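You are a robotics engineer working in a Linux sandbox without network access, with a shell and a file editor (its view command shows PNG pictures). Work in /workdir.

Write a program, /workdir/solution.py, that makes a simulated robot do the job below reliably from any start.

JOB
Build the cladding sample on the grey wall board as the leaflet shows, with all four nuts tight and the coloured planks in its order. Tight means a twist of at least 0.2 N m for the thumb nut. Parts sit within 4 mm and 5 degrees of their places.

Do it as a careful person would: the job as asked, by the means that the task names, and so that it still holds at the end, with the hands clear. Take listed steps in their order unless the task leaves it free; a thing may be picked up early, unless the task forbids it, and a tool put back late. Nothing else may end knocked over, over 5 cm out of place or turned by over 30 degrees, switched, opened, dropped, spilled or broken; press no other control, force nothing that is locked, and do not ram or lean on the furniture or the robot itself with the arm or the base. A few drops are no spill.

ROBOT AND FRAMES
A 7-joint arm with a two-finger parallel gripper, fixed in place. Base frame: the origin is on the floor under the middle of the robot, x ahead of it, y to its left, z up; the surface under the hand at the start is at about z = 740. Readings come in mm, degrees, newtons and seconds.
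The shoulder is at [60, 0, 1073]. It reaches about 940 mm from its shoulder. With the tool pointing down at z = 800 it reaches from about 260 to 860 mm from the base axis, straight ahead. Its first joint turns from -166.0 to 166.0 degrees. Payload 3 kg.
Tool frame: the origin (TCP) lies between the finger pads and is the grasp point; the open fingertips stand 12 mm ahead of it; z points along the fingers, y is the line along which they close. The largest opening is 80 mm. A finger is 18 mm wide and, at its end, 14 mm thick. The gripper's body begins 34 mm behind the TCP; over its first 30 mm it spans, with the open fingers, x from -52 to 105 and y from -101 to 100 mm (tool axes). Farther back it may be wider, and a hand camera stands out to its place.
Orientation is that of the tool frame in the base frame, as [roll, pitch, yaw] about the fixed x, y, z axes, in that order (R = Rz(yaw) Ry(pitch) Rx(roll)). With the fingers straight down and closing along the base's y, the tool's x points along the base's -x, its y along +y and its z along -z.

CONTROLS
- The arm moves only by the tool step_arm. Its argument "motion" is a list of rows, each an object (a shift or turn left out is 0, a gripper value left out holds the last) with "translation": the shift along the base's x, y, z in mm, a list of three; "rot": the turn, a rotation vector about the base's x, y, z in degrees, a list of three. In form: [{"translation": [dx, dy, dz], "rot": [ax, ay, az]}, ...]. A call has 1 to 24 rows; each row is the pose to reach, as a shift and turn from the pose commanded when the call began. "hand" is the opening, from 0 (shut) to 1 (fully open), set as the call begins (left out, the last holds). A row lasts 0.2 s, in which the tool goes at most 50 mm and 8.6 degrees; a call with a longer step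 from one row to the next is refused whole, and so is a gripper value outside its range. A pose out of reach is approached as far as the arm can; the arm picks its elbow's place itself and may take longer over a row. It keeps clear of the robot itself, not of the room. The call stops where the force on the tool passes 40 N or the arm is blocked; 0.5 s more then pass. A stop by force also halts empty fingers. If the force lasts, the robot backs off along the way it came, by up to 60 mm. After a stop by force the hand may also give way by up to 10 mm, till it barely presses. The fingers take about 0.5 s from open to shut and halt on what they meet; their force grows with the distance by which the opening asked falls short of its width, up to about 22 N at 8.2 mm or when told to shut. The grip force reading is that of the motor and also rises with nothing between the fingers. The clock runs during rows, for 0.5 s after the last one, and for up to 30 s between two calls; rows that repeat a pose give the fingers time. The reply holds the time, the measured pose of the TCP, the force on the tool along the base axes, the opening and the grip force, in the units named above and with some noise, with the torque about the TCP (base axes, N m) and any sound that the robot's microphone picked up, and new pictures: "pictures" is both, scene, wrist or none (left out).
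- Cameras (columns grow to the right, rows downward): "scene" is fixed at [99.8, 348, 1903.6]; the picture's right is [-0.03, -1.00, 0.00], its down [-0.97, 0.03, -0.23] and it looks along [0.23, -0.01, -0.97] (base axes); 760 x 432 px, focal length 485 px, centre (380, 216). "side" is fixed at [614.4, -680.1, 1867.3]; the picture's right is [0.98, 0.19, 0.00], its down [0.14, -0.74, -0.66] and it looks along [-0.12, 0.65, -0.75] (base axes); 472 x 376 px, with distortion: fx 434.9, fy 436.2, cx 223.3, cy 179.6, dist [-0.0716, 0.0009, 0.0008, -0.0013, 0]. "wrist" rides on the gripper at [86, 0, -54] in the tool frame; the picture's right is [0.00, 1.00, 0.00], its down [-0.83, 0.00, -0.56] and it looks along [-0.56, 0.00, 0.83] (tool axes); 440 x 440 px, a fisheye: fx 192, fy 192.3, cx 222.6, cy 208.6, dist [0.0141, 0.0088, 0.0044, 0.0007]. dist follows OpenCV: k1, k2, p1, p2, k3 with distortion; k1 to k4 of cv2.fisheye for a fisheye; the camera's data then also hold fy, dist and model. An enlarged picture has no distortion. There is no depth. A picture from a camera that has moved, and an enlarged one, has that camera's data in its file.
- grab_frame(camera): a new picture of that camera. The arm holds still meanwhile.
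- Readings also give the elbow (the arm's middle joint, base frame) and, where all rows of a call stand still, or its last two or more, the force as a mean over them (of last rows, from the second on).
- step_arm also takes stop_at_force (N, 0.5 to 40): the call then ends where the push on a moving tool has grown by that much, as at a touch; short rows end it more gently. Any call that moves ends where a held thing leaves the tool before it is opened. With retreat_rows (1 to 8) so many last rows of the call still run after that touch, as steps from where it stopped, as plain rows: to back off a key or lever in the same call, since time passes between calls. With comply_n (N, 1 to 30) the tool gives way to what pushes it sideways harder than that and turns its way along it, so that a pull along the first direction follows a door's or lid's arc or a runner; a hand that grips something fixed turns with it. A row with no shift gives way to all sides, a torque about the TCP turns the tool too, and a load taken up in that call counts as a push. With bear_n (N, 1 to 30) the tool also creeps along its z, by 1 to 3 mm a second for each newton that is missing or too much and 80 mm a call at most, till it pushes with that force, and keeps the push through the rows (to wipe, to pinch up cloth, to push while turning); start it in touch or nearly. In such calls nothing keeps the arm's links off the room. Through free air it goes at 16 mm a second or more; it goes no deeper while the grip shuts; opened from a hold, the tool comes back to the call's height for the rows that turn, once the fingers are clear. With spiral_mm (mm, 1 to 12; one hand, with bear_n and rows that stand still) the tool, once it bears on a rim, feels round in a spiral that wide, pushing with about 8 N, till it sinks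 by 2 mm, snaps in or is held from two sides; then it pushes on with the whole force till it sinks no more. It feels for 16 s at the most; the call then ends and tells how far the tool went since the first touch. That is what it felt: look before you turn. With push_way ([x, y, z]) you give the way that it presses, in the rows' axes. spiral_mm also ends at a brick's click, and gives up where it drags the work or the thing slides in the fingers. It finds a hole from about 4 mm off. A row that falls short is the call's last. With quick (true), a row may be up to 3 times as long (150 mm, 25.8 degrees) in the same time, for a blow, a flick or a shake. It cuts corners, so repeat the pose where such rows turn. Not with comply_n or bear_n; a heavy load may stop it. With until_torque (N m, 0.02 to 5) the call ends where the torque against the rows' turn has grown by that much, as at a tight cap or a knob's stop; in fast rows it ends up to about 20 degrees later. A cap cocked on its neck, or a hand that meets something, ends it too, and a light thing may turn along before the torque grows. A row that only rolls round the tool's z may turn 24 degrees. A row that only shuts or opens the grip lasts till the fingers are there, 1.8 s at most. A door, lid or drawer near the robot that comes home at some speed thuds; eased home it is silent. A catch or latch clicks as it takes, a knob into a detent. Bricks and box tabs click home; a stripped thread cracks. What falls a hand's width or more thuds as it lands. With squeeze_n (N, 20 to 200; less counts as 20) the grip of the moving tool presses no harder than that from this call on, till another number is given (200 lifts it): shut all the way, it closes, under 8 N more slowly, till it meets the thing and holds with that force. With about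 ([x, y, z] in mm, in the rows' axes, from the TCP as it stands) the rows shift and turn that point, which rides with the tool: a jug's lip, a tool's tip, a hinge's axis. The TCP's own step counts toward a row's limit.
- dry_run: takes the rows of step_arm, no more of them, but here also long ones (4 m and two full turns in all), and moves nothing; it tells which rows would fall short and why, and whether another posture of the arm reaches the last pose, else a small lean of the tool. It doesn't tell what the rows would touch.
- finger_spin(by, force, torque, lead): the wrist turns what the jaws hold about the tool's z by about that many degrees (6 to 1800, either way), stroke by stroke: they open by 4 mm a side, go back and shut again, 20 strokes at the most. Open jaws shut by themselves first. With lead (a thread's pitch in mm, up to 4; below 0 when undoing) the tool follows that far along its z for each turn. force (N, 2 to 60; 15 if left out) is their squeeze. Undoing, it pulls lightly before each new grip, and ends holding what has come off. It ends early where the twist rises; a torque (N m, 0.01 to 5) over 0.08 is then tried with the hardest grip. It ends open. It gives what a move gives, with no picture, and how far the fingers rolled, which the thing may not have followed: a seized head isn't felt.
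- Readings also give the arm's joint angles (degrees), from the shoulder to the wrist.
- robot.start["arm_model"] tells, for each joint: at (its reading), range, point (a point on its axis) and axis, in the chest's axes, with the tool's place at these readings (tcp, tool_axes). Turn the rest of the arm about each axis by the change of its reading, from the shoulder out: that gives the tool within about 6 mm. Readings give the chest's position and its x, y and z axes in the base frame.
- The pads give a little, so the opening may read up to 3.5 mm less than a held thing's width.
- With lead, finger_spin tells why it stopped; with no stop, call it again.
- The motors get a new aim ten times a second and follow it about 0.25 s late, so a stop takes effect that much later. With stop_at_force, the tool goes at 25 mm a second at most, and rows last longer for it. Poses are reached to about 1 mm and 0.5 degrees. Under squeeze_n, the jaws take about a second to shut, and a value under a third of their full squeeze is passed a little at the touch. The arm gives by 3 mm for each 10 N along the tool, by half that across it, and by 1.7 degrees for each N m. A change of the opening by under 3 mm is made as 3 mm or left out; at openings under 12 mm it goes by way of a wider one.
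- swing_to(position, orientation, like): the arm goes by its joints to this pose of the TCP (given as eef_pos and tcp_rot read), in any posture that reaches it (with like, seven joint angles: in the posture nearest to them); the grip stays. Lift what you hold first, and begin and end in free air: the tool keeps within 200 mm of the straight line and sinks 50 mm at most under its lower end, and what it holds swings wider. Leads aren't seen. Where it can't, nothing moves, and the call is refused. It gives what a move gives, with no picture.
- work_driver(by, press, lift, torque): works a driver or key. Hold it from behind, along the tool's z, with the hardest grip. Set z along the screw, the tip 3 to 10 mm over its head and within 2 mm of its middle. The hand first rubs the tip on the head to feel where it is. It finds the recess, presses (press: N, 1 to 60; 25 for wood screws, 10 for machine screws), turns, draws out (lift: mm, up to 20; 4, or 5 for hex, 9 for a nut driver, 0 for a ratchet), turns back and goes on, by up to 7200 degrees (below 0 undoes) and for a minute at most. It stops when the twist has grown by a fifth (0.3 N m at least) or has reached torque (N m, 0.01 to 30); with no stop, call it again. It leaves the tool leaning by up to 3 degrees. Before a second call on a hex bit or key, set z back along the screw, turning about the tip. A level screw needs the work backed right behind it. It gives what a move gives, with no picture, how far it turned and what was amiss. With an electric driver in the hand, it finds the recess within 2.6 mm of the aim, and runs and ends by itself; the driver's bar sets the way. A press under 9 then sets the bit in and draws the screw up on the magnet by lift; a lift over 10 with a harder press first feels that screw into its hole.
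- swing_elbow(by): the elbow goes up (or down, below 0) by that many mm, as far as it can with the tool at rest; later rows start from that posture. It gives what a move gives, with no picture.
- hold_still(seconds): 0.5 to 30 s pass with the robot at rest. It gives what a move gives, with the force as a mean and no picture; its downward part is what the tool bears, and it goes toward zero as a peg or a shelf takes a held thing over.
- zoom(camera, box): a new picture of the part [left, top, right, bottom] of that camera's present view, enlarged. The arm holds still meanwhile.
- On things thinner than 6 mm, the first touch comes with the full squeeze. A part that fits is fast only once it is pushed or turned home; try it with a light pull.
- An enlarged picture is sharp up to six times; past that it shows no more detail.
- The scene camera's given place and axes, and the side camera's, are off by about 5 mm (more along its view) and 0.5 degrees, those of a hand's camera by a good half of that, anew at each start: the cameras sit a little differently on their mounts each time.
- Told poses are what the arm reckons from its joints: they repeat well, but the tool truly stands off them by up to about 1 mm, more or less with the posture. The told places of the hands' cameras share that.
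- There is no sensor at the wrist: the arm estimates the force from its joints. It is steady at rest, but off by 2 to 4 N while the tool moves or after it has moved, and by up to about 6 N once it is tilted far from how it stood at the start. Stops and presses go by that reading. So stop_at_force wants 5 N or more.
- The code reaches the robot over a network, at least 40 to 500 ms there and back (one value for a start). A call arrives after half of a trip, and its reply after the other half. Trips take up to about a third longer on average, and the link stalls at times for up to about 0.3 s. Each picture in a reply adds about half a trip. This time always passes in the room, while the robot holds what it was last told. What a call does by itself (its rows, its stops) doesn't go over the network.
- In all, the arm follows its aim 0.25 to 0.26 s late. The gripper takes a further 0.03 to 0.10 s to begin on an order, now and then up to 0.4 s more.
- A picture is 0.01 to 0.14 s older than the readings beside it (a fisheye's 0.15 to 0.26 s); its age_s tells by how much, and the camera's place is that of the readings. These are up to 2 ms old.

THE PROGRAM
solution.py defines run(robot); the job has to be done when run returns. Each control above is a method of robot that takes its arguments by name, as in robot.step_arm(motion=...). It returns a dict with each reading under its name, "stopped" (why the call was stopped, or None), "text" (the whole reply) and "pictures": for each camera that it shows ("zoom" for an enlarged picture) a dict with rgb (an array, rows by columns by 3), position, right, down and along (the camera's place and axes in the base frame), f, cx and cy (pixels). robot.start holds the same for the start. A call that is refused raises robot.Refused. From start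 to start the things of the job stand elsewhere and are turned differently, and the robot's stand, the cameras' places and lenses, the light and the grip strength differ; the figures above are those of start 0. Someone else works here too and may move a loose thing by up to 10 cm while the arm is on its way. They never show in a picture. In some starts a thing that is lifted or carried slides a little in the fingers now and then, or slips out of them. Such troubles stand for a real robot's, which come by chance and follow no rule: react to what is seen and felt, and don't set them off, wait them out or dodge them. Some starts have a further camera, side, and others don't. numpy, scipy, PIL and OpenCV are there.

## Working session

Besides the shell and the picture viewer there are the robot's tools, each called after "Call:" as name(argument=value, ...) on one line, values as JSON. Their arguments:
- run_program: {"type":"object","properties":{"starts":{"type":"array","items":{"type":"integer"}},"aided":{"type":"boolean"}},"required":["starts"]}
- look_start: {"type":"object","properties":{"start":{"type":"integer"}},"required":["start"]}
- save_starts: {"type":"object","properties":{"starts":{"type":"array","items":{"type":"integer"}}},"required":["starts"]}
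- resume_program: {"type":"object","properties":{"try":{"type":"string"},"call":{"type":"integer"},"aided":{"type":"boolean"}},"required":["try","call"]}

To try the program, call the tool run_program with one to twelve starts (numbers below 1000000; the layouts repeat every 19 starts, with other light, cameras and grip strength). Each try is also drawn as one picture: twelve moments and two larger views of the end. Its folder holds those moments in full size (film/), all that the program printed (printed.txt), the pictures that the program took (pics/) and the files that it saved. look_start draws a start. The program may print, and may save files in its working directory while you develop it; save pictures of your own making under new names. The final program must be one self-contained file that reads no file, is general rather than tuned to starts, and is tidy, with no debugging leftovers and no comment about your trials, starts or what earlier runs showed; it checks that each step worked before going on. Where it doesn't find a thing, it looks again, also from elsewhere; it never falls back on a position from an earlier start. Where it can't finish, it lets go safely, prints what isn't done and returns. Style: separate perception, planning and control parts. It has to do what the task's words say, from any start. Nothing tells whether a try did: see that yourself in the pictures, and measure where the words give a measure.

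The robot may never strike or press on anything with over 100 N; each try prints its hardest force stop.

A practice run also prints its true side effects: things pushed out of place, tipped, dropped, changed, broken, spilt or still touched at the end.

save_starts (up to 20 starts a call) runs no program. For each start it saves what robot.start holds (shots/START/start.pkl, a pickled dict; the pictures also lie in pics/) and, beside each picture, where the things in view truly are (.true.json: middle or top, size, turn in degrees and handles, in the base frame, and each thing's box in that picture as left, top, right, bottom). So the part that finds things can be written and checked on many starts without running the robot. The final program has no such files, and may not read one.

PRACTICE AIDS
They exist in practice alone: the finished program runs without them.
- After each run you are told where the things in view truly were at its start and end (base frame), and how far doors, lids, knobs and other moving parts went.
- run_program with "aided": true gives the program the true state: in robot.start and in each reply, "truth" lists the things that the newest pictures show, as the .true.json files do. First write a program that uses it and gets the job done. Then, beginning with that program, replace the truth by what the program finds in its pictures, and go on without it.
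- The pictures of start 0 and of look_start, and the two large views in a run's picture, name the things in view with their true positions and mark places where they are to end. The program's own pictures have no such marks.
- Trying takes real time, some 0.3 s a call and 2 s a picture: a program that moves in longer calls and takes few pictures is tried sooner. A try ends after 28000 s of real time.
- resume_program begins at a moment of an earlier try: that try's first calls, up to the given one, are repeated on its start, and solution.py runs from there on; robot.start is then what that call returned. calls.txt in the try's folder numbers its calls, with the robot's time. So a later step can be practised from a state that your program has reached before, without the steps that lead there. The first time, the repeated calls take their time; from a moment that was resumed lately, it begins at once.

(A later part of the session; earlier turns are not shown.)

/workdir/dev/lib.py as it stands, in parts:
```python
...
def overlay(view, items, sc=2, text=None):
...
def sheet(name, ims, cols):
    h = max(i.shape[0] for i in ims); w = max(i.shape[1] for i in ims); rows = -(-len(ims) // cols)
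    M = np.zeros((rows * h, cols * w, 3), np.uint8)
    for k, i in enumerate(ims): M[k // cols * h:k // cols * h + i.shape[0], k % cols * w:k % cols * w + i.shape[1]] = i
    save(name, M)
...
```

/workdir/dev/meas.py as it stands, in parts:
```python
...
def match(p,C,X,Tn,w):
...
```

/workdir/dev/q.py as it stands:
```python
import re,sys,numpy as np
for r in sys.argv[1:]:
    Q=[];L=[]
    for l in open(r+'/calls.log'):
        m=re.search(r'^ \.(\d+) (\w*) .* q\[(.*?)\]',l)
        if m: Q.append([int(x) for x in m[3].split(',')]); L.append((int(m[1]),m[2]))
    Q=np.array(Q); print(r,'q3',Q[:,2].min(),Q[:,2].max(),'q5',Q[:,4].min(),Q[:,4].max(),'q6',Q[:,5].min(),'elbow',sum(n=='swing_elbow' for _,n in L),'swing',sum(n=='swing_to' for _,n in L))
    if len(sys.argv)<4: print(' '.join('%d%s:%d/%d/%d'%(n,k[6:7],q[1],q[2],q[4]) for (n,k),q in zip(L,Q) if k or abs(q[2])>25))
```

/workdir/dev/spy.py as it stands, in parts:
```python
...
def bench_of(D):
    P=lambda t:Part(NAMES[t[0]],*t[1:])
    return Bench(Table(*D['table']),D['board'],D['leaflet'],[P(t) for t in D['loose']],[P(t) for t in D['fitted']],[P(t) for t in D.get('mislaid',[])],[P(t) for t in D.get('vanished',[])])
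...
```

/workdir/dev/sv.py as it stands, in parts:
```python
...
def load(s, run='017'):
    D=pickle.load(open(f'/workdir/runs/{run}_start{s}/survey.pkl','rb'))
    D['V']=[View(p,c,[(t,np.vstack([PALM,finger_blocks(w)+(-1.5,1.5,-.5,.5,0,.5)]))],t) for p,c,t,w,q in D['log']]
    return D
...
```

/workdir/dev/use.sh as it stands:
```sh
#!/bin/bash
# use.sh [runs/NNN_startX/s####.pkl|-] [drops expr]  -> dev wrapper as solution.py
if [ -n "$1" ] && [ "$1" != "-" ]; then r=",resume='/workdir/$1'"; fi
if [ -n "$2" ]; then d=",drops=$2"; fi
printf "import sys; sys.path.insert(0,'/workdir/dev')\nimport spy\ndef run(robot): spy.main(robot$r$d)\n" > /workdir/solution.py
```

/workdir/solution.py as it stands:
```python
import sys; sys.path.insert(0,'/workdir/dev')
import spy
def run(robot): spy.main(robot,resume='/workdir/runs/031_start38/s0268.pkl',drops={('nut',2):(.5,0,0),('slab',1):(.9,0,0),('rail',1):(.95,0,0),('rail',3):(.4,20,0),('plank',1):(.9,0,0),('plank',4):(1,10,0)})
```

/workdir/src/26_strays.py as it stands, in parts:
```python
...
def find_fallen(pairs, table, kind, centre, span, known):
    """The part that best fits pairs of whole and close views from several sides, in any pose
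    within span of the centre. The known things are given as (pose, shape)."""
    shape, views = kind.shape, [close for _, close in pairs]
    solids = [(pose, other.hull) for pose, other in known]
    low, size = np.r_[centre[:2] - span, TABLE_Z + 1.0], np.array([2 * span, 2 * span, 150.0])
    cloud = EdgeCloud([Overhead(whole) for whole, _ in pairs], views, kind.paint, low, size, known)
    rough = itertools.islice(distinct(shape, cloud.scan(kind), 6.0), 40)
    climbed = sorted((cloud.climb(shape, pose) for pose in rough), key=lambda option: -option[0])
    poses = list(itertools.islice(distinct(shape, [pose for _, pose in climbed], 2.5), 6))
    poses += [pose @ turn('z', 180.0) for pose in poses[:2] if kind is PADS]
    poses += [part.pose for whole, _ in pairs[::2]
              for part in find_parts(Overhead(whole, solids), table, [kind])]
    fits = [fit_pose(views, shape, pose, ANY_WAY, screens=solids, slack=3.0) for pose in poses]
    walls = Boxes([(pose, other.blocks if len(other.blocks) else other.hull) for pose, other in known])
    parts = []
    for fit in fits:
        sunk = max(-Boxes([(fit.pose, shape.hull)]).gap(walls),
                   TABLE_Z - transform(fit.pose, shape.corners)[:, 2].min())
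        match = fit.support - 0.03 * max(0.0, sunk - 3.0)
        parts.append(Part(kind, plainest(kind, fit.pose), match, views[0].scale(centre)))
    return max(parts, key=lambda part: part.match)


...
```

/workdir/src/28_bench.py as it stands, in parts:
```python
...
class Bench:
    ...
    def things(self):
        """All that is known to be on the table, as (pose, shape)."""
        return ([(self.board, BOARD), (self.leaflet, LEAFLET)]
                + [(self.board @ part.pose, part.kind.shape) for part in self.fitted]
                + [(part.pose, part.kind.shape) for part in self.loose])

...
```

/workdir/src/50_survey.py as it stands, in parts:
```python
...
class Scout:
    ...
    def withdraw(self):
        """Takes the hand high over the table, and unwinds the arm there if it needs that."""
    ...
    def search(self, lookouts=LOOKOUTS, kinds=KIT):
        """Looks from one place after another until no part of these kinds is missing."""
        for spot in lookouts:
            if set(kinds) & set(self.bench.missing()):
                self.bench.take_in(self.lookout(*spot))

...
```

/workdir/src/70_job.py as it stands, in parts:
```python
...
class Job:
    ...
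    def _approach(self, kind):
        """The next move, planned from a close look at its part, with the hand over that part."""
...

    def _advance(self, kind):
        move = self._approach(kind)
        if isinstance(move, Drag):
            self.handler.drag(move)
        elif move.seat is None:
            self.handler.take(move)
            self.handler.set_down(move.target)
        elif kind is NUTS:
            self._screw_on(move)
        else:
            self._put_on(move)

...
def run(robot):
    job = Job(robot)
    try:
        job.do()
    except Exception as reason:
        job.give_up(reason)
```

```bash
cd /workdir; grep -av "feel \|board d\|onboard\|take_in" runs/032_start38/events.log | cut -c1-170
```

```text
[269 502s] SETBACK nut slipped at 434.4 430.0 844.0 0.0 0.0 0.0
[288 531s] round at 434.4 430.0 740.0
[288 531s] FOUND thumb nut m0.95 mid[423.2 357.0 768.3] up[0.0 0.0 10.0] stands False cpu3.0
[288 531s] ADVANCE thumb nut
[288 531s] rescue roll0 lay incl0 roll0 up[0.0 0.0 10.0]
[288 531s] plan thumb nut seat c2.9 tilt-0 tw50 s0.00 w27 p6.0 at 423.2 357.0 759.8 -55.6 459.6 502.2 784.0 -105.4 cpu0.1
[290 540s] rescue roll0 lay incl0 roll0 up[0.0 0.0 10.0]
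[290 540s] plan thumb nut seat c2.9 tilt-0 tw-69 s0.00 w27 p6.0 at 424.2 357.7 759.8 -54.8 459.6 502.2 784.0 14.6 cpu0.1
[294 548s] rescue roll0 lay incl0 roll0 up[0.0 0.0 10.0]
[294 548s] plan thumb nut seat c2.9 tilt-0 tw-68 s0.00 w27 p6.0 at 424.1 357.0 759.8 -54.0 459.6 502.2 784.0 14.6 cpu0.1
[304 567s] inhand thumb nut d[0.1 -0.0 -0.4 0.0 0.7 0.0] sup0.97 n135 cpu0.1
[367 713s] ADVANCE thumb nut
[367 713s] plan thumb nut seat c0.6 tilt-0 tw25 s0.00 w27 p6.0 at 217.9 339.3 740.0 0.4 587.5 375.6 784.0 -45.5 cpu0.2
[370 717s] close thumb nut d[-0.1 0.2 0.0 0.2] sup0.90 n172
[370 717s] plan thumb nut seat c0.1 tilt-0 tw25 s0.00 w27 p6.0 at 218.3 339.6 740.0 0.5 587.5 375.6 784.0 -45.5 cpu0.2
[377 731s] INJECT drop nut
[379 734s] SETBACK the nut slipped (injected) at 360.2 353.4 834.0 -0.0 0.0 2.3
[395 757s] round at 360.2 353.4 740.0
[395 757s] FOUND thumb nut m0.96 mid[359.7 353.5 768.9] up[-0.8 0.0 10.0] stands False cpu3.2
[395 757s] ADVANCE thumb nut
[395 757s] rescue roll0 lay incl7 roll-0 up[-0.0 0.0 10.0]
[395 757s] plan thumb nut table c3.0 tilt-12 tw83 s0.38 w27 p5.0 at 359.2 354.1 760.4 -47.7 350.1 217.2 740.0 -27.7 cpu1.0
[397 767s] rescue roll0 lay incl8 roll-0 up[0.0 0.0 10.0]
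[397 767s] plan thumb nut table c2.8 tilt-12 tw88 s0.35 w27 p5.5 at 359.2 353.3 760.4 -13.0 371.1 195.8 740.0 7.1 cpu0.7
[405 782s] inhand thumb nut d[-0.2 0.0 0.5 0.0 4.9 1.1] sup0.95 n152 cpu0.1
[413 792s] close thumb nut d[-0.3 -0.0 0.0 0.4] sup0.91 n172
[413 792s] ADVANCE thumb nut
[413 792s] plan thumb nut seat c0.2 tilt-0 tw118 s0.00 w27 p6.0 at 370.3 195.8 740.0 0.5 587.5 375.6 784.0 -105.5 cpu0.2
[416 795s] close thumb nut d[0.6 -0.1 0.0 -0.2] sup0.91 n172
[416 795s] plan thumb nut seat c0.1 tilt-0 tw118 s0.00 w27 p6.0 at 370.9 195.7 740.0 0.3 587.5 375.6 784.0 -105.5 cpu0.2
[423 808s] SETBACK the thumb nut slipped out of the fingers at 370.8 195.6 788.0 -0.0 -0.1 0.4
[443 837s] round at 370.8 195.6 740.0
[443 837s] FOUND thumb nut m0.94 mid[370.4 196.6 748.5] up[0.0 0.0 10.0] stands True cpu3.1
[443 837s] ADVANCE thumb nut
[443 837s] plan thumb nut seat c0.4 tilt-0 tw161 s0.02 w27 p6.0 at 282.0 257.1 740.0 -0.2 587.5 375.6 784.0 -165.5 cpu0.1
[446 845s] close thumb nut d[-0.1 -0.2 0.0 -0.3] sup0.90 n173
[446 845s] plan thumb nut seat c0.1 tilt-0 tw161 s0.01 w27 p6.0 at 281.4 257.1 740.0 -0.2 587.5 375.6 784.0 -165.5 cpu0.1
[456 864s] inhand thumb nut d[-0.6 -0.0 0.4 0.0 0.9 -0.0] sup0.91 n137 cpu0.1
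[521 1014s] ADVANCE thumb nut
[521 1014s] plan thumb nut seat c0.5 tilt-0 tw57 s0.00 w27 p6.0 at 369.8 196.2 740.0 -0.4 322.2 366.4 784.0 -45.5 cpu0.1
[524 1017s] close thumb nut d[-0.0 0.1 0.0 0.2] sup0.87 n173
[524 1017s] plan thumb nut seat c0.1 tilt-0 tw58 s0.00 w27 p6.0 at 370.5 196.2 740.0 0.0 322.2 366.4 784.0 -45.5 cpu0.1
[532 1031s] inhand thumb nut d[-1.1 0.0 0.1 0.0 0.4 0.0] sup0.95 n136 cpu0.1
[599 1189s] ADVANCE thumb nut
[599 1189s] plan thumb nut seat c0.6 tilt-0 tw29 s0.30 w27 p6.0 at 201.3 252.4 740.0 0.0 448.4 238.4 784.0 -45.5 cpu0.0
[605 1196s] close thumb nut d[-0.1 0.2 0.0 -0.4] sup0.88 n172
[605 1196s] plan thumb nut seat c0.3 tilt-0 tw29 s0.30 w27 p6.0 at 201.4 252.5 740.0 0.2 448.4 238.4 784.0 -45.5 cpu0.0
[616 1213s] inhand thumb nut d[-0.7 -0.0 -0.6 0.0 0.5 -0.0] sup0.95 n134 cpu0.1
[683 1375s] ADVANCE slab
[683 1375s] plan slab seat c1.0 tilt-0 tw70 s0.00 w52 p6.0 at 714.2 -63.6 740.0 64.4 455.1 370.5 760.0 134.5 cpu0.0
[686 1378s] close slab d[-0.1 -0.2 0.0 0.0] sup1.00 n362
[686 1378s] plan slab seat c0.4 tilt-0 tw70 s0.00 w52 p6.0 at 714.7 -62.9 740.0 64.3 455.1 370.5 760.0 134.5 cpu0.0
[692 1391s] SETBACK the fingers did not get hold of the slab
[701 1405s] ADVANCE slab
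[701 1405s] plan slab seat c1.4 tilt-0 tw70 s0.00 w52 p6.0 at 714.7 -62.6 740.0 64.3 455.1 370.5 760.0 134.5 cpu0.0
[704 1411s] close slab d[-0.2 -0.1 0.0 0.0] sup1.00 n362
[704 1411s] plan slab seat c0.4 tilt-0 tw70 s0.00 w52 p6.0 at 714.7 -63.0 740.0 64.3 455.1 370.5 760.0 134.5 cpu0.0
[711 1427s] INJECT drop slab
[713 1430s] SETBACK the slab slipped (injected) at 485.7 319.5 839.0 -0.0 0.0 126.2
[730 1455s] round at 485.7 319.5 740.0
[730 1455s] GIVEUP Traceback (most recent call last):
  File "/workdir/src/70_job.py", line 66, in _fit_one
    self._advance(kind)
    ~~~~~~~~~~~~~^^^^^^
  File "/workdir/dev/spy.py", line 95, in adv
    pickle.dump(state(job),open('s%04d.pkl'%R[0].n,'wb')); log('ADVANCE '+kind.name); return old(job,kind)
                                                                                             ~~~^^^^^^^^^^
  File "/workdir/src/70_job.py", line 109, in _advance
    self._put_on(move)
    ~~~~~~~~~~~~^^^^^^
  File "/workdir/src/70_job.py", line 129, in _put_on
    handler.seat(seat)
    ~~~~~~~~~~~~^^^^^^
  File "/workdir/src/60_handling.py", line 114, in seat
    self._carry_over(self.bench.board @ seat, kind.entry + 20.0)
    ~~~~~~~~~~~~~~~~^^^^^^^^^^^^^^^^^^^^^^^^^^^^^^^^^^^^^^^^^^^^
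  File "/workdir/dev/spy.py", line 90, in carry
    raise Mislaid('the %s slipped (injected)'%k,part)
lib.Mislaid: the slab slipped (injected)

During handling of the above exception, another exception occurred:

Traceback (most recent call last):
  File "/workdir/dev/spy.py", line 115, in main
    job.build()
    ~~~~~~~~~^^
  File "/workdir/src/70_job.py", line 37, in build
    self._fit_one(kind)
    ~~~~~~~~~~~~~^^^^^^
  File "/workdir/src/70_job.py", line 68, in _fit_one
    self._recover(setback)
    ~~~~~~~~~~~~~^^^^^^^^^
  File "/workdir/dev/spy.py", line 99, in rec
    pickle.dump(dict(state(job),setback=(str(s),isinstance(s,Mislaid) and (s.part.kind.name,s.part.pose))),open('s%04d.pkl'%R[0].n,'wb')); log('SETBACK '+str(s)+(' at '+f
                                                                                                                                                                          
  File "/workdir/src/70_job.py", line 186, in _recover
    scout.hunt(bench.mislaid[0].kind)
    ~~~~~~~~~~^^^^^^^^^^^^^^^^^^^^^^^
  File "/workdir/src/50_survey.py", line 223, in hunt
    if self.find_near(kind, place):
       ~~~~~~~~~~~~~~^^^^^^^^^^^^^
  File "/workdir/src/50_survey.py", line 207, in find_near
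    part = find_fallen(pairs, bench.table, kind, point, radius + 100.0, bench.things())
  File "/workdir/dev/spy.py", line 22, in new
    t0=time.process_time(); r=old(*a,**k); after(r,time.process_time()-t0,*a,**k); return r
                              ~~~^^^^^^^^
  File "/workdir/src/26_strays.py", line 142, in find_fallen
    rough = itertools.islice(distinct(shape, cloud.scan(kind), 6.0), 40)
                                             ~~~~~~~~~~^^^^^^
  File "/workdir/src/26_strays.py", line 84, in scan
    for way, points, tangents in core_templates(kind):
                                 ~~~~~~~~~~~~~~^^^^^^
  File "/workdir/src/26_strays.py", line 25, in core_templates
    points, tangents = seen_from_above(kind.shape, up, 60, CORE_RADIUS)
                       ~~~~~~~~~~~~~~~^^^^^^^^^^^^^^^^^^^^^^^^^^^^^^^^^
  File "/workdir/src/26_strays.py", line 15, in seen_from_above
    chosen = near[np.linspace(0, len(near) - 1, most).astype(int)]
             ~~~~^^^^^^^^^^^^^^^^^^^^^^^^^^^^^^^^^^^^^^^^^^^^^^^^^
IndexError: index 0 is out of bounds for axis 0 with size 0
```

```bash
cd /workdir && grep -a -A9 "^\[686 .*plan" runs/032_start38/calls.log | cut -c1-200; grep -a -A8 "^\[704 .*plan" runs/032_start38/calls.log | cut -c1-200; grep -ah "'hand': 0.56" runs/028*/calls.log runs/031*/calls.log | grep -o " w[0-9.]* g[0-9]*" | tr '\n' ' '; grep -a "swing" runs/032_start38/calls.log | grep -av swing_to | cut -c1-100 | head -20
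```

```text
[686 1378s] plan slab seat c0.4 tilt-0 tw70 s0.00 w52 p6.0 at 714.7 -62.9 740.0 64.3 455.1 370.5 760.0 134.5 cpu0.0
 .687  2 {'hand': 0.8} p[715.0, -62.9, 842.5] w64.3 g0 F[1.1, -1.7, 1.4] T-0.45 q[-137, -58, 121, 98, 57, 59, -101]  
 .688  10 {'stop_at_force': 10.0} p[714.7, -62.6, 797.7] w64.3 g0 F[3.2, -1.2, 0.4] T-0.29 q[-139, -61, 125, 97, 60, 56, -102]  
 .689  6 {'stop_at_force': 10.0} p[715.0, -62.3, 773.2] w64.3 g0 F[3.3, -1.1, 1.1] T-0.20 q[-140, -64, 126, 96, 62, 55, -103]  
[689 1386s] feel False off[0.3 0.4 0.5] w64.3
 .690  3 {'hand': 0.56} p[714.6, -62.2, 772.0] w45.6 g1 F[3.5, -1.4, -0.2] T-0.23 q[-140, -64, 127, 96, 62, 55, -103] stopped in row 3: the held thing left the tool; the commanded pose is  
 .691  3 {'hand': 0.8} p[714.6, -62.2, 772.0] w64.0 g0 F[3.4, -1.5, -0.1] T-0.23 q[-140, -64, 127, 96, 62, 55, -103]  
 .692  6 {'stop_at_force': 20.0} p[714.2, -62.5, 797.6] w64.0 g0 F[1.1, -1.9, -1.1] T-0.38 q[-139, -61, 124, 97, 60, 56, -102]  
[692 1391s] feel False off[-0.5 0.2 -0.1] w64.0
[692 1391s] SETBACK the fingers did not get hold of the slab
[704 1411s] plan slab seat c0.4 tilt-0 tw70 s0.00 w52 p6.0 at 714.7 -63.0 740.0 64.3 455.1 370.5 760.0 134.5 cpu0.0
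 .705  2 {'hand': 0.8} p[714.4, -62.3, 842.4] w64.0 g0 F[1.4, -0.8, 1.1] T-0.30 q[8, 37, -15, 102, 14, 43, -78]  
 .706  10 {'stop_at_force': 10.0} p[715.4, -62.7, 797.8] w64.0 g0 F[1.5, -1.6, 1.8] T-0.41 q[7, 42, -13, 101, 14, 39, -79]  
 .707  6 {'stop_at_force': 10.0} p[714.5, -63.1, 773.1] w64.0 g0 F[2.6, -0.6, 1.1] T-0.41 q[6, 45, -13, 100, 14, 37, -79]  
[707 1418s] feel False off[-0.3 -0.3 0.4] w64.0
 .708  3 {'hand': 0.56} p[714.3, -63.0, 773.2] w45.9 g4 F[1.0, -2.3, 2.4] T-0.41 q[6, 45, -13, 100, 14, 37, -79]  
 .709  3 {'stop_at_force': 20.0} p[714.4, -63.0, 785.0] w45.9 g3 F[3.0, -1.4, -0.1] T-0.45 q[7, 43, -13, 101, 14, 37, -79]  
[709 1421s] feel False off[-0.4 -0.2 0.3] w45.9
 .710  2  p[714.6, -63.2, 798.0] w45.9 g4 F[1.9, -1.6, -0.7] T-0.33 q[7, 42, -13, 101, 14, 39, -78]  
 w44.7 g4  w45.8 g3  w46.2 g3  w46.2 g3  w45.6 g3  w45.8 g4  w44.4 g5  w45.8 g3 swing 0.50 off 0.4/0.1 q[ 23. -16.  19. 140.   6.  55.  -7.]
swing 1.00 off 0.4/0.2 q[ 39. -16.   3. 140.   1.  55.  -3.]
swing 1.00 off 0.6/0.3 q[  47.   13.    2.  124.   -0.   43. -149.]
swing 0.50 off 0.4/0.3 q[ 61.  17. -15. 135.   9.  29.  63.]
swing 1.00 off 0.5/0.2 q[ 46.  16.  -2. 136.   1.  28.  68.]
swing 0.50 off 0.7/0.4 q[ 41.  35.  11. 106. -11.  40. -43.]
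swing 1.00 off 0.6/0.2 q[ 51.  35.   0. 106.  -0.  39. -50.]
swing 0.50 off 0.2/0.3 q[ 20. -17.  12. 160.   5.  36.  65.]
swing 1.00 off 0.3/0.3 q[ 28. -16.   4. 160.   1.  36.  68.]
swing 0.50 off 0.3/0.2 q[ 45. -17. -12. 161.  -6.  36. -84.]
swing 1.00 off 0.4/0.2 q[ 34. -17.  -0. 161.  -0.  36. -88.]
swing 0.50 off 0.7/0.1 q[ 42.  37.  -7. 104.   7.  39. -64.]
swing 1.00 off 0.8/0.1 q[ 35.  36.   0. 104.  -1.  39. -60.]
swing 0.33 off 0.4/0.2 q[ 16. -10.  55. 174.  34.  14. -52.]
swing 0.50 off 0.4/0.2 q[ 16. -10.  55. 174.  34.  14. -52.]
swing 1.00 off 0.4/0.2 q[ 16. -10.  55. 174.  34.  14. -52.]
swing 0.33 off 0.3/0.1 q[ 16. -10.  55. 174.  34.  14. -52.]
swing 0.50 off 0.3/0.1 q[ 16. -10.  55. 174.  34.  14. -52.]
swing 1.00 off 0.3/0.1 q[ 16. -10.  55. 174.  34.  14. -52.]
swing 1.00 off 0.4/0.2 q[  6. -17.  36. 140.  12.  54.  -9.]
```

```bash
cd /workdir && python3 dev/q.py runs/032_start38; grep -a "^ \.\|^swing" runs/032_start38/calls.log | sed -E 's/ (w[0-9.]+) g[0-9]+ F\[[^]]*\] T[-0-9.]+//; s/\{[^}]*\}//' | awk '/^swing/{print; next} {n=substr($1,2)+0} (n>=598&&n<=616)||(n>=680&&n<=704)' | cut -c1-130 | grep -av "^swing" 
```

```text
runs/032_start38 q3 -32 151 q5 -20 87 q6 0 elbow 0 swing 23
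270:21/35/-20 271:14/40/-12 272:-19/36/14 273t:-16/19/6 274t:-16/3/1 286t:13/2/0 291:19/-32/21 292t:17/-15/9 293t:16/-2/1 302t:35/11/-11 303t:35/0/0 432t:-17/12/5 433t:-16/4/1 437t:-17/-12/-6 438t:-17/0/0 454t:37/-7/7 455t:36/0/-1 600:-10/55/34 601t:-10/55/34 602t:-10/55/34 603t:-10/55/34 606:-10/55/34 607t:-10/55/34 608t:-10/55/34 609t:-10/55/34 610:-11/151/62 611:-21/149/87 612:-21/149/87 613:-19/142/81 614:-15/134/73 615:-30/121/53 617:-32/125/56 618:-33/126/58 619:-33/126/58 620:-45/116/70 621:-45/116/71 623:-34/126/58 624:-46/116/70 625:-35/124/59 626:-46/115/71 627:-35/124/60 628:-46/115/71 629:-36/124/60 630:-47/115/71 631:-36/124/60 632:-47/115/72 633:-36/124/61 634:-47/115/72 635:-47/115/72 637:-37/123/62 638:-48/114/73 639:-37/122/62 640:-48/114/73 641:-38/122/63 642:-48/114/73 643:-38/122/63 644:-49/114/73 645:-38/122/64 646:-49/114/74 647:-39/122/64 648:-49/114/74 649:-49/114/74 651:-39/121/64 652:-50/114/74 653:-39/121/65 654:-50/114/74 655:-39/121/65 656:-50/114/74 657:-40/121/65 658:-50/114/74 659:-40/121/65 660:-50/114/74 661:-40/121/66 662:-50/114/75 663:-50/114/75 665:-40/121/66 666:-40/121/66 667:-50/114/75 668:-50/114/75 669:-40/121/66 670:-40/121/66 671:-50/114/74 672:-50/114/74 673:-40/121/66 674:-40/121/66 675:-48/115/73 676:-48/115/73 677:-40/121/66 678:-40/121/66 679:-42/119/67 680:-42/119/67 681:-40/117/65 682:-36/104/55 684:-57/121/57 687:-58/121/57 688:-61/125/60 689:-64/126/62 690:-64/127/62 691:-64/127/62 692:-61/124/60 693:-60/124/60 694:-56/119/56 696:-55/71/53 697t:-17/36/12 698:-19/34/13 699t:-16/20/7 700t:-16/1/0 728t:8/2/0
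 .598  4  p[321.7, 366.0, 866.4] q[48, 6, 6, 147, -2, 27, -22]  
 .600  6  p[201.6, 252.6, 829.9] q[16, -10, 55, 174, 34, 14, -52]  
 .601 swing_to 0  p[201.7, 252.9, 829.8] q[16, -10, 55, 174, 34, 14, -52]  
 .602 swing_to 0  p[201.7, 252.8, 829.8] q[16, -10, 55, 174, 34, 14, -52]  
 .603 swing_to 0  p[201.7, 252.8, 829.8] q[16, -10, 55, 174, 34, 14, -52]  
 .606  2  p[201.7, 252.8, 829.8] q[16, -10, 55, 174, 34, 14, -52]  
 .607 swing_to 0  p[201.7, 252.8, 829.8] q[16, -10, 55, 174, 34, 14, -52]  
 .608 swing_to 0  p[201.7, 252.8, 829.8] q[16, -10, 55, 174, 34, 14, -52]  
 .609 swing_to 0  p[201.7, 252.8, 829.8] q[16, -10, 55, 174, 34, 14, -52]  
 .610  11  p[201.0, 253.1, 785.1] q[-73, -11, 151, 168, 62, 6, -74]  
 .611  6  p[201.0, 252.4, 758.8] q[-68, -21, 149, 161, 87, 10, -94]  
 .612  3  p[201.0, 252.4, 758.7] q[-68, -21, 149, 161, 87, 10, -94]  
 .613  3  p[201.6, 252.4, 771.2] q[-61, -19, 142, 163, 81, 12, -89]  
 .614  2  p[201.2, 252.3, 784.1] q[-54, -15, 134, 166, 73, 12, -82]  
 .615  10  p[448.7, 238.1, 823.4] q[-82, -30, 121, 142, 53, 33, -97]  
 .680  3  p[447.7, 237.7, 796.2] q[-79, -42, 119, 139, 67, 39, -90]  
 .681  3  p[447.6, 237.5, 807.8] q[-78, -40, 117, 140, 65, 40, -89]  
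 .682  4  p[447.6, 237.6, 865.8] q[-67, -36, 104, 142, 55, 44, -83]  
 .684  11  p[714.2, -63.9, 842.8] q[-137, -57, 121, 99, 57, 59, -102]  
 .687  2  p[715.0, -62.9, 842.5] q[-137, -58, 121, 98, 57, 59, -101]  
 .688  10  p[714.7, -62.6, 797.7] q[-139, -61, 125, 97, 60, 56, -102]  
 .689  6  p[715.0, -62.3, 773.2] q[-140, -64, 126, 96, 62, 55, -103]  
 .690  3  p[714.6, -62.2, 772.0] q[-140, -64, 127, 96, 62, 55, -103] stopped in row 3: the held thing left the tool; the commanded
 .691  3  p[714.6, -62.2, 772.0] q[-140, -64, 127, 96, 62, 55, -103]  
 .692  6  p[714.2, -62.5, 797.6] q[-139, -61, 124, 97, 60, 56, -102]  
 .693  3  p[714.2, -62.4, 809.3] q[-138, -60, 124, 98, 60, 57, -102]  
 .694  4  p[714.7, -62.1, 868.0] q[-136, -56, 119, 99, 56, 61, -101]  
 .696  14  p[389.9, 305.6, 1029.4] q[-39, -55, 71, 136, 53, 77, -39]  
 .697 swing_to 0  p[390.4, 306.0, 1029.7] q[6, -17, 36, 140, 12, 54, -9]  
 .698  2  p[389.5, 298.3, 1039.7] q[7, -19, 34, 140, 13, 56, -12]  
 .699 swing_to 0  p[389.3, 298.6, 1039.3] q[21, -16, 20, 140, 7, 55, -8]  
 .700 swing_to 0  p[389.4, 298.2, 1039.5] q[41, -16, 1, 141, 0, 55, -2]  
 .702  14  p[714.4, -62.6, 842.2] q[8, 37, -15, 102, 14, 43, -78]  
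```

```bash
cd /workdir && python3 - <<'EOF'
def sub(f,a,b):
    t=open(f).read(); assert t.count(a)==1,(f,a,t.count(a))
    open(f,'w').write(t.replace(a,b))
sub('src/26_strays.py',"near[np.linspace(0, len(near) - 1, most).astype(int)]","near[np.linspace(0, len(near) - 1, min(most, len(near))).astype(int)]")
sub('src/70_job.py','''    def _advance(self, kind):
        move = self._approach(kind)
''','''    def _advance(self, kind):
        if self.arm.is_contorted:
            self.scout.withdraw()
        move = self._approach(kind)
''')
EOF
cat > dev/ff.py <<'EOF'
import lib,spy,glob,re
from lib import *
def case(run,n,kind,sn,centre):
    pairs=[(pickle.load(open(f'{run}/v{n:04d}_round{i}a.pkl','rb'))[0],pickle.load(open(f'{run}/v{n:04d}_round{i}b.pkl','rb'))[0]) for i in range(4)]
    b=spy.bench_of(pickle.load(open(f'{run}/s{sn:04d}.pkl','rb'))); k=spy.NAMES[kind]
    t=time.process_time(); f=find_fallen(pairs,b.table,k,centre,k.shape.radius+100,b.things())
    print(run[5:],n,kind,'cpu%.1f'%(time.process_time()-t),f and 'm%.2f mid %s up %s'%(f.match,spy.f2(f.middle),f.pose[2,:3]),flush=True)
    return [cv2.resize(overlay(pairs[i][1],[(k.shape,f.pose)] if f else [],sc=1),(260,260),interpolation=cv2.INTER_AREA) for i in (0,2)]
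def cases(run):
    for l in open(run+'/events.log'):
        m=re.match(r'\[(\d+) .*SETBACK',l)
        if m: sn=int(m[1])
        m=re.match(r'\[(\d+) .*round at (.*)',l)
        if m: c=np.array(m[2].split(),float)
        m=re.match(r'\[(\d+) .*FOUND (.*?) (m\d|m-|None)',l)
        if m: yield run,int(m[1]),m[2],sn,c
if __name__=='__main__':
    ims=[]
    for a in sys.argv[1:]:
        r,_,n=a.partition(':'); ims+=sum((case(*c) for c in cases(r) if not n or c[1]==int(n)),[])
    sheet('/workdir/pics/a.png',ims,6)
EOF
cat > dev/t11.py <<'EOF'
from ff import *
for c in list(cases('runs/032_start38'))[:3:2]:
    for k in ('pad','bracket','slab','rail','white plank','black plank','red plank'): case(c[0],c[1],k,c[3],c[4])
EOF
python3 dev/t11.py
```

```text
032_start38 288 pad cpu4.6 m0.11 mid 307.3 304.1 754.3 up [-0.32 -0.21  0.92]
032_start38 288 bracket cpu6.3 m-0.88 mid 421.9 365.1 743.9 up [-0.08 -0.99  0.08]
032_start38 288 slab cpu6.9 m-2.61 mid 393.1 341.9 795.8 up [ 0.95 -0.1   0.28]
032_start38 288 rail cpu9.7 m-0.31 mid 420.5 354.7 764.3 up [ 0.08  0.97 -0.23]
032_start38 288 white plank cpu4.9 m-0.17 mid 556.4 505.1 734.0 up [-0.    0.39  0.92]
032_start38 288 black plank cpu6.0 m-0.21 mid 381.9 397.5 794.8 up [-0.47  0.04  0.88]
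032_start38 288 red plank cpu4.7 m0.09 mid 279.8 300.1 767.6 up [ 0.27 -0.08  0.96]
032_start38 443 pad cpu4.1 m0.06 mid 240.0 64.6 746.7 up [0.21 0.05 0.98]
032_start38 443 bracket cpu5.6 m0.34 mid 295.4 104.0 766.2 up [-0.94 -0.02  0.35]
032_start38 443 slab cpu6.6 m0.13 mid 382.8 137.1 869.7 up [-0.92  0.01  0.39]
032_start38 443 rail cpu10.0 m0.05 mid 303.7 138.2 742.5 up [-0.    0.95  0.32]
032_start38 443 white plank cpu4.7 m0.10 mid 480.7 206.7 767.2 up [-0.03 -0.12  0.99]
032_start38 443 black plank cpu6.2 m0.48 mid 256.5 155.1 764.0 up [ 0.01  0.99 -0.11]
032_start38 443 red plank cpu4.5 m-0.21 mid 198.7 0.9 739.4 up [0.06 0.01 1.  ]
```

```bash
cd /workdir && python3 - <<'EOF'
def sub(f,a,b):
    t=open(f).read(); assert t.count(a)==1,(f,a,t.count(a))
    open(f,'w').write(t.replace(a,b))
sub('src/26_strays.py',"match = fit.support - 0.03 * max(0.0, sunk - 3.0)","match = fit.support * min(1.0, fit.count / (70.0 * len(views))) - 0.03 * max(0.0, sunk - 3.0)")
EOF
cat > dev/ev.py <<'EOF'
"""short digest of runs"""
import sys,re,glob
for d in sorted(sum((glob.glob(f'/workdir/runs/{a}*') for a in sys.argv[1:]),[])):
    out=[]
    for l in open(d+'/events.log',errors='replace'):
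        m=re.match(r'\[(\d+) (\d+)s\] (.*)',l.rstrip())
        if not m:
            if re.match(r'\S*(Error|Unfinished|Setback|Mislaid|Refused)',l): last=l.strip()[:110]
            continue
        n,t,s=m.groups()
        if s.startswith('SETBACK'): out.append('\n  %s %s'%(n,re.sub(r' at [-\d].*','',s[8:]).replace('the ','').replace(' slipped (injected)','!').replace('was left to settle','settle')))
        elif s.startswith('FOUND'):
            k=re.search(r'(m[-\d.]+) mid\[\S+ \S+ (\d+)\S*\] up\[(\S+) (\S+) (\S+)\] stands (.)',s); out.append('>'+('%s z%s u%.0f,%.0f,%.0f%s'%(k[1],k[2],*map(float,k.groups()[2:5]),'S'*(k[6]=='T')) if k else 'None'))
        elif s.startswith('GIVEUP'): out.append('\n  GIVEUP@'+n)
        elif s.startswith('plan none'): out.append('PLAN-NONE')
    print(d.split('/')[-1],'end',n,t+'s',' '.join(out),last if 'GIVEUP' in ''.join(out) else '')
EOF
dev/use.sh - "'random'"; cat solution.py; python3 dev/ev.py 032
```

```text
import sys; sys.path.insert(0,'/workdir/dev')
import spy
def run(robot): spy.main(robot,drops='random')
032_start38 end 731 1466s 
  269 nut slipped >m0.95 z768 u0,0,10 
  379 nut! >m0.96 z768 u-1,0,10 
  423 thumb nut slipped out of fingers >m0.94 z748 u0,0,10S 
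  692 fingers did not get hold of slab 
  713 slab! 
  GIVEUP@730 IndexError: index 0 is out of bounds for axis 0 with size 0
```

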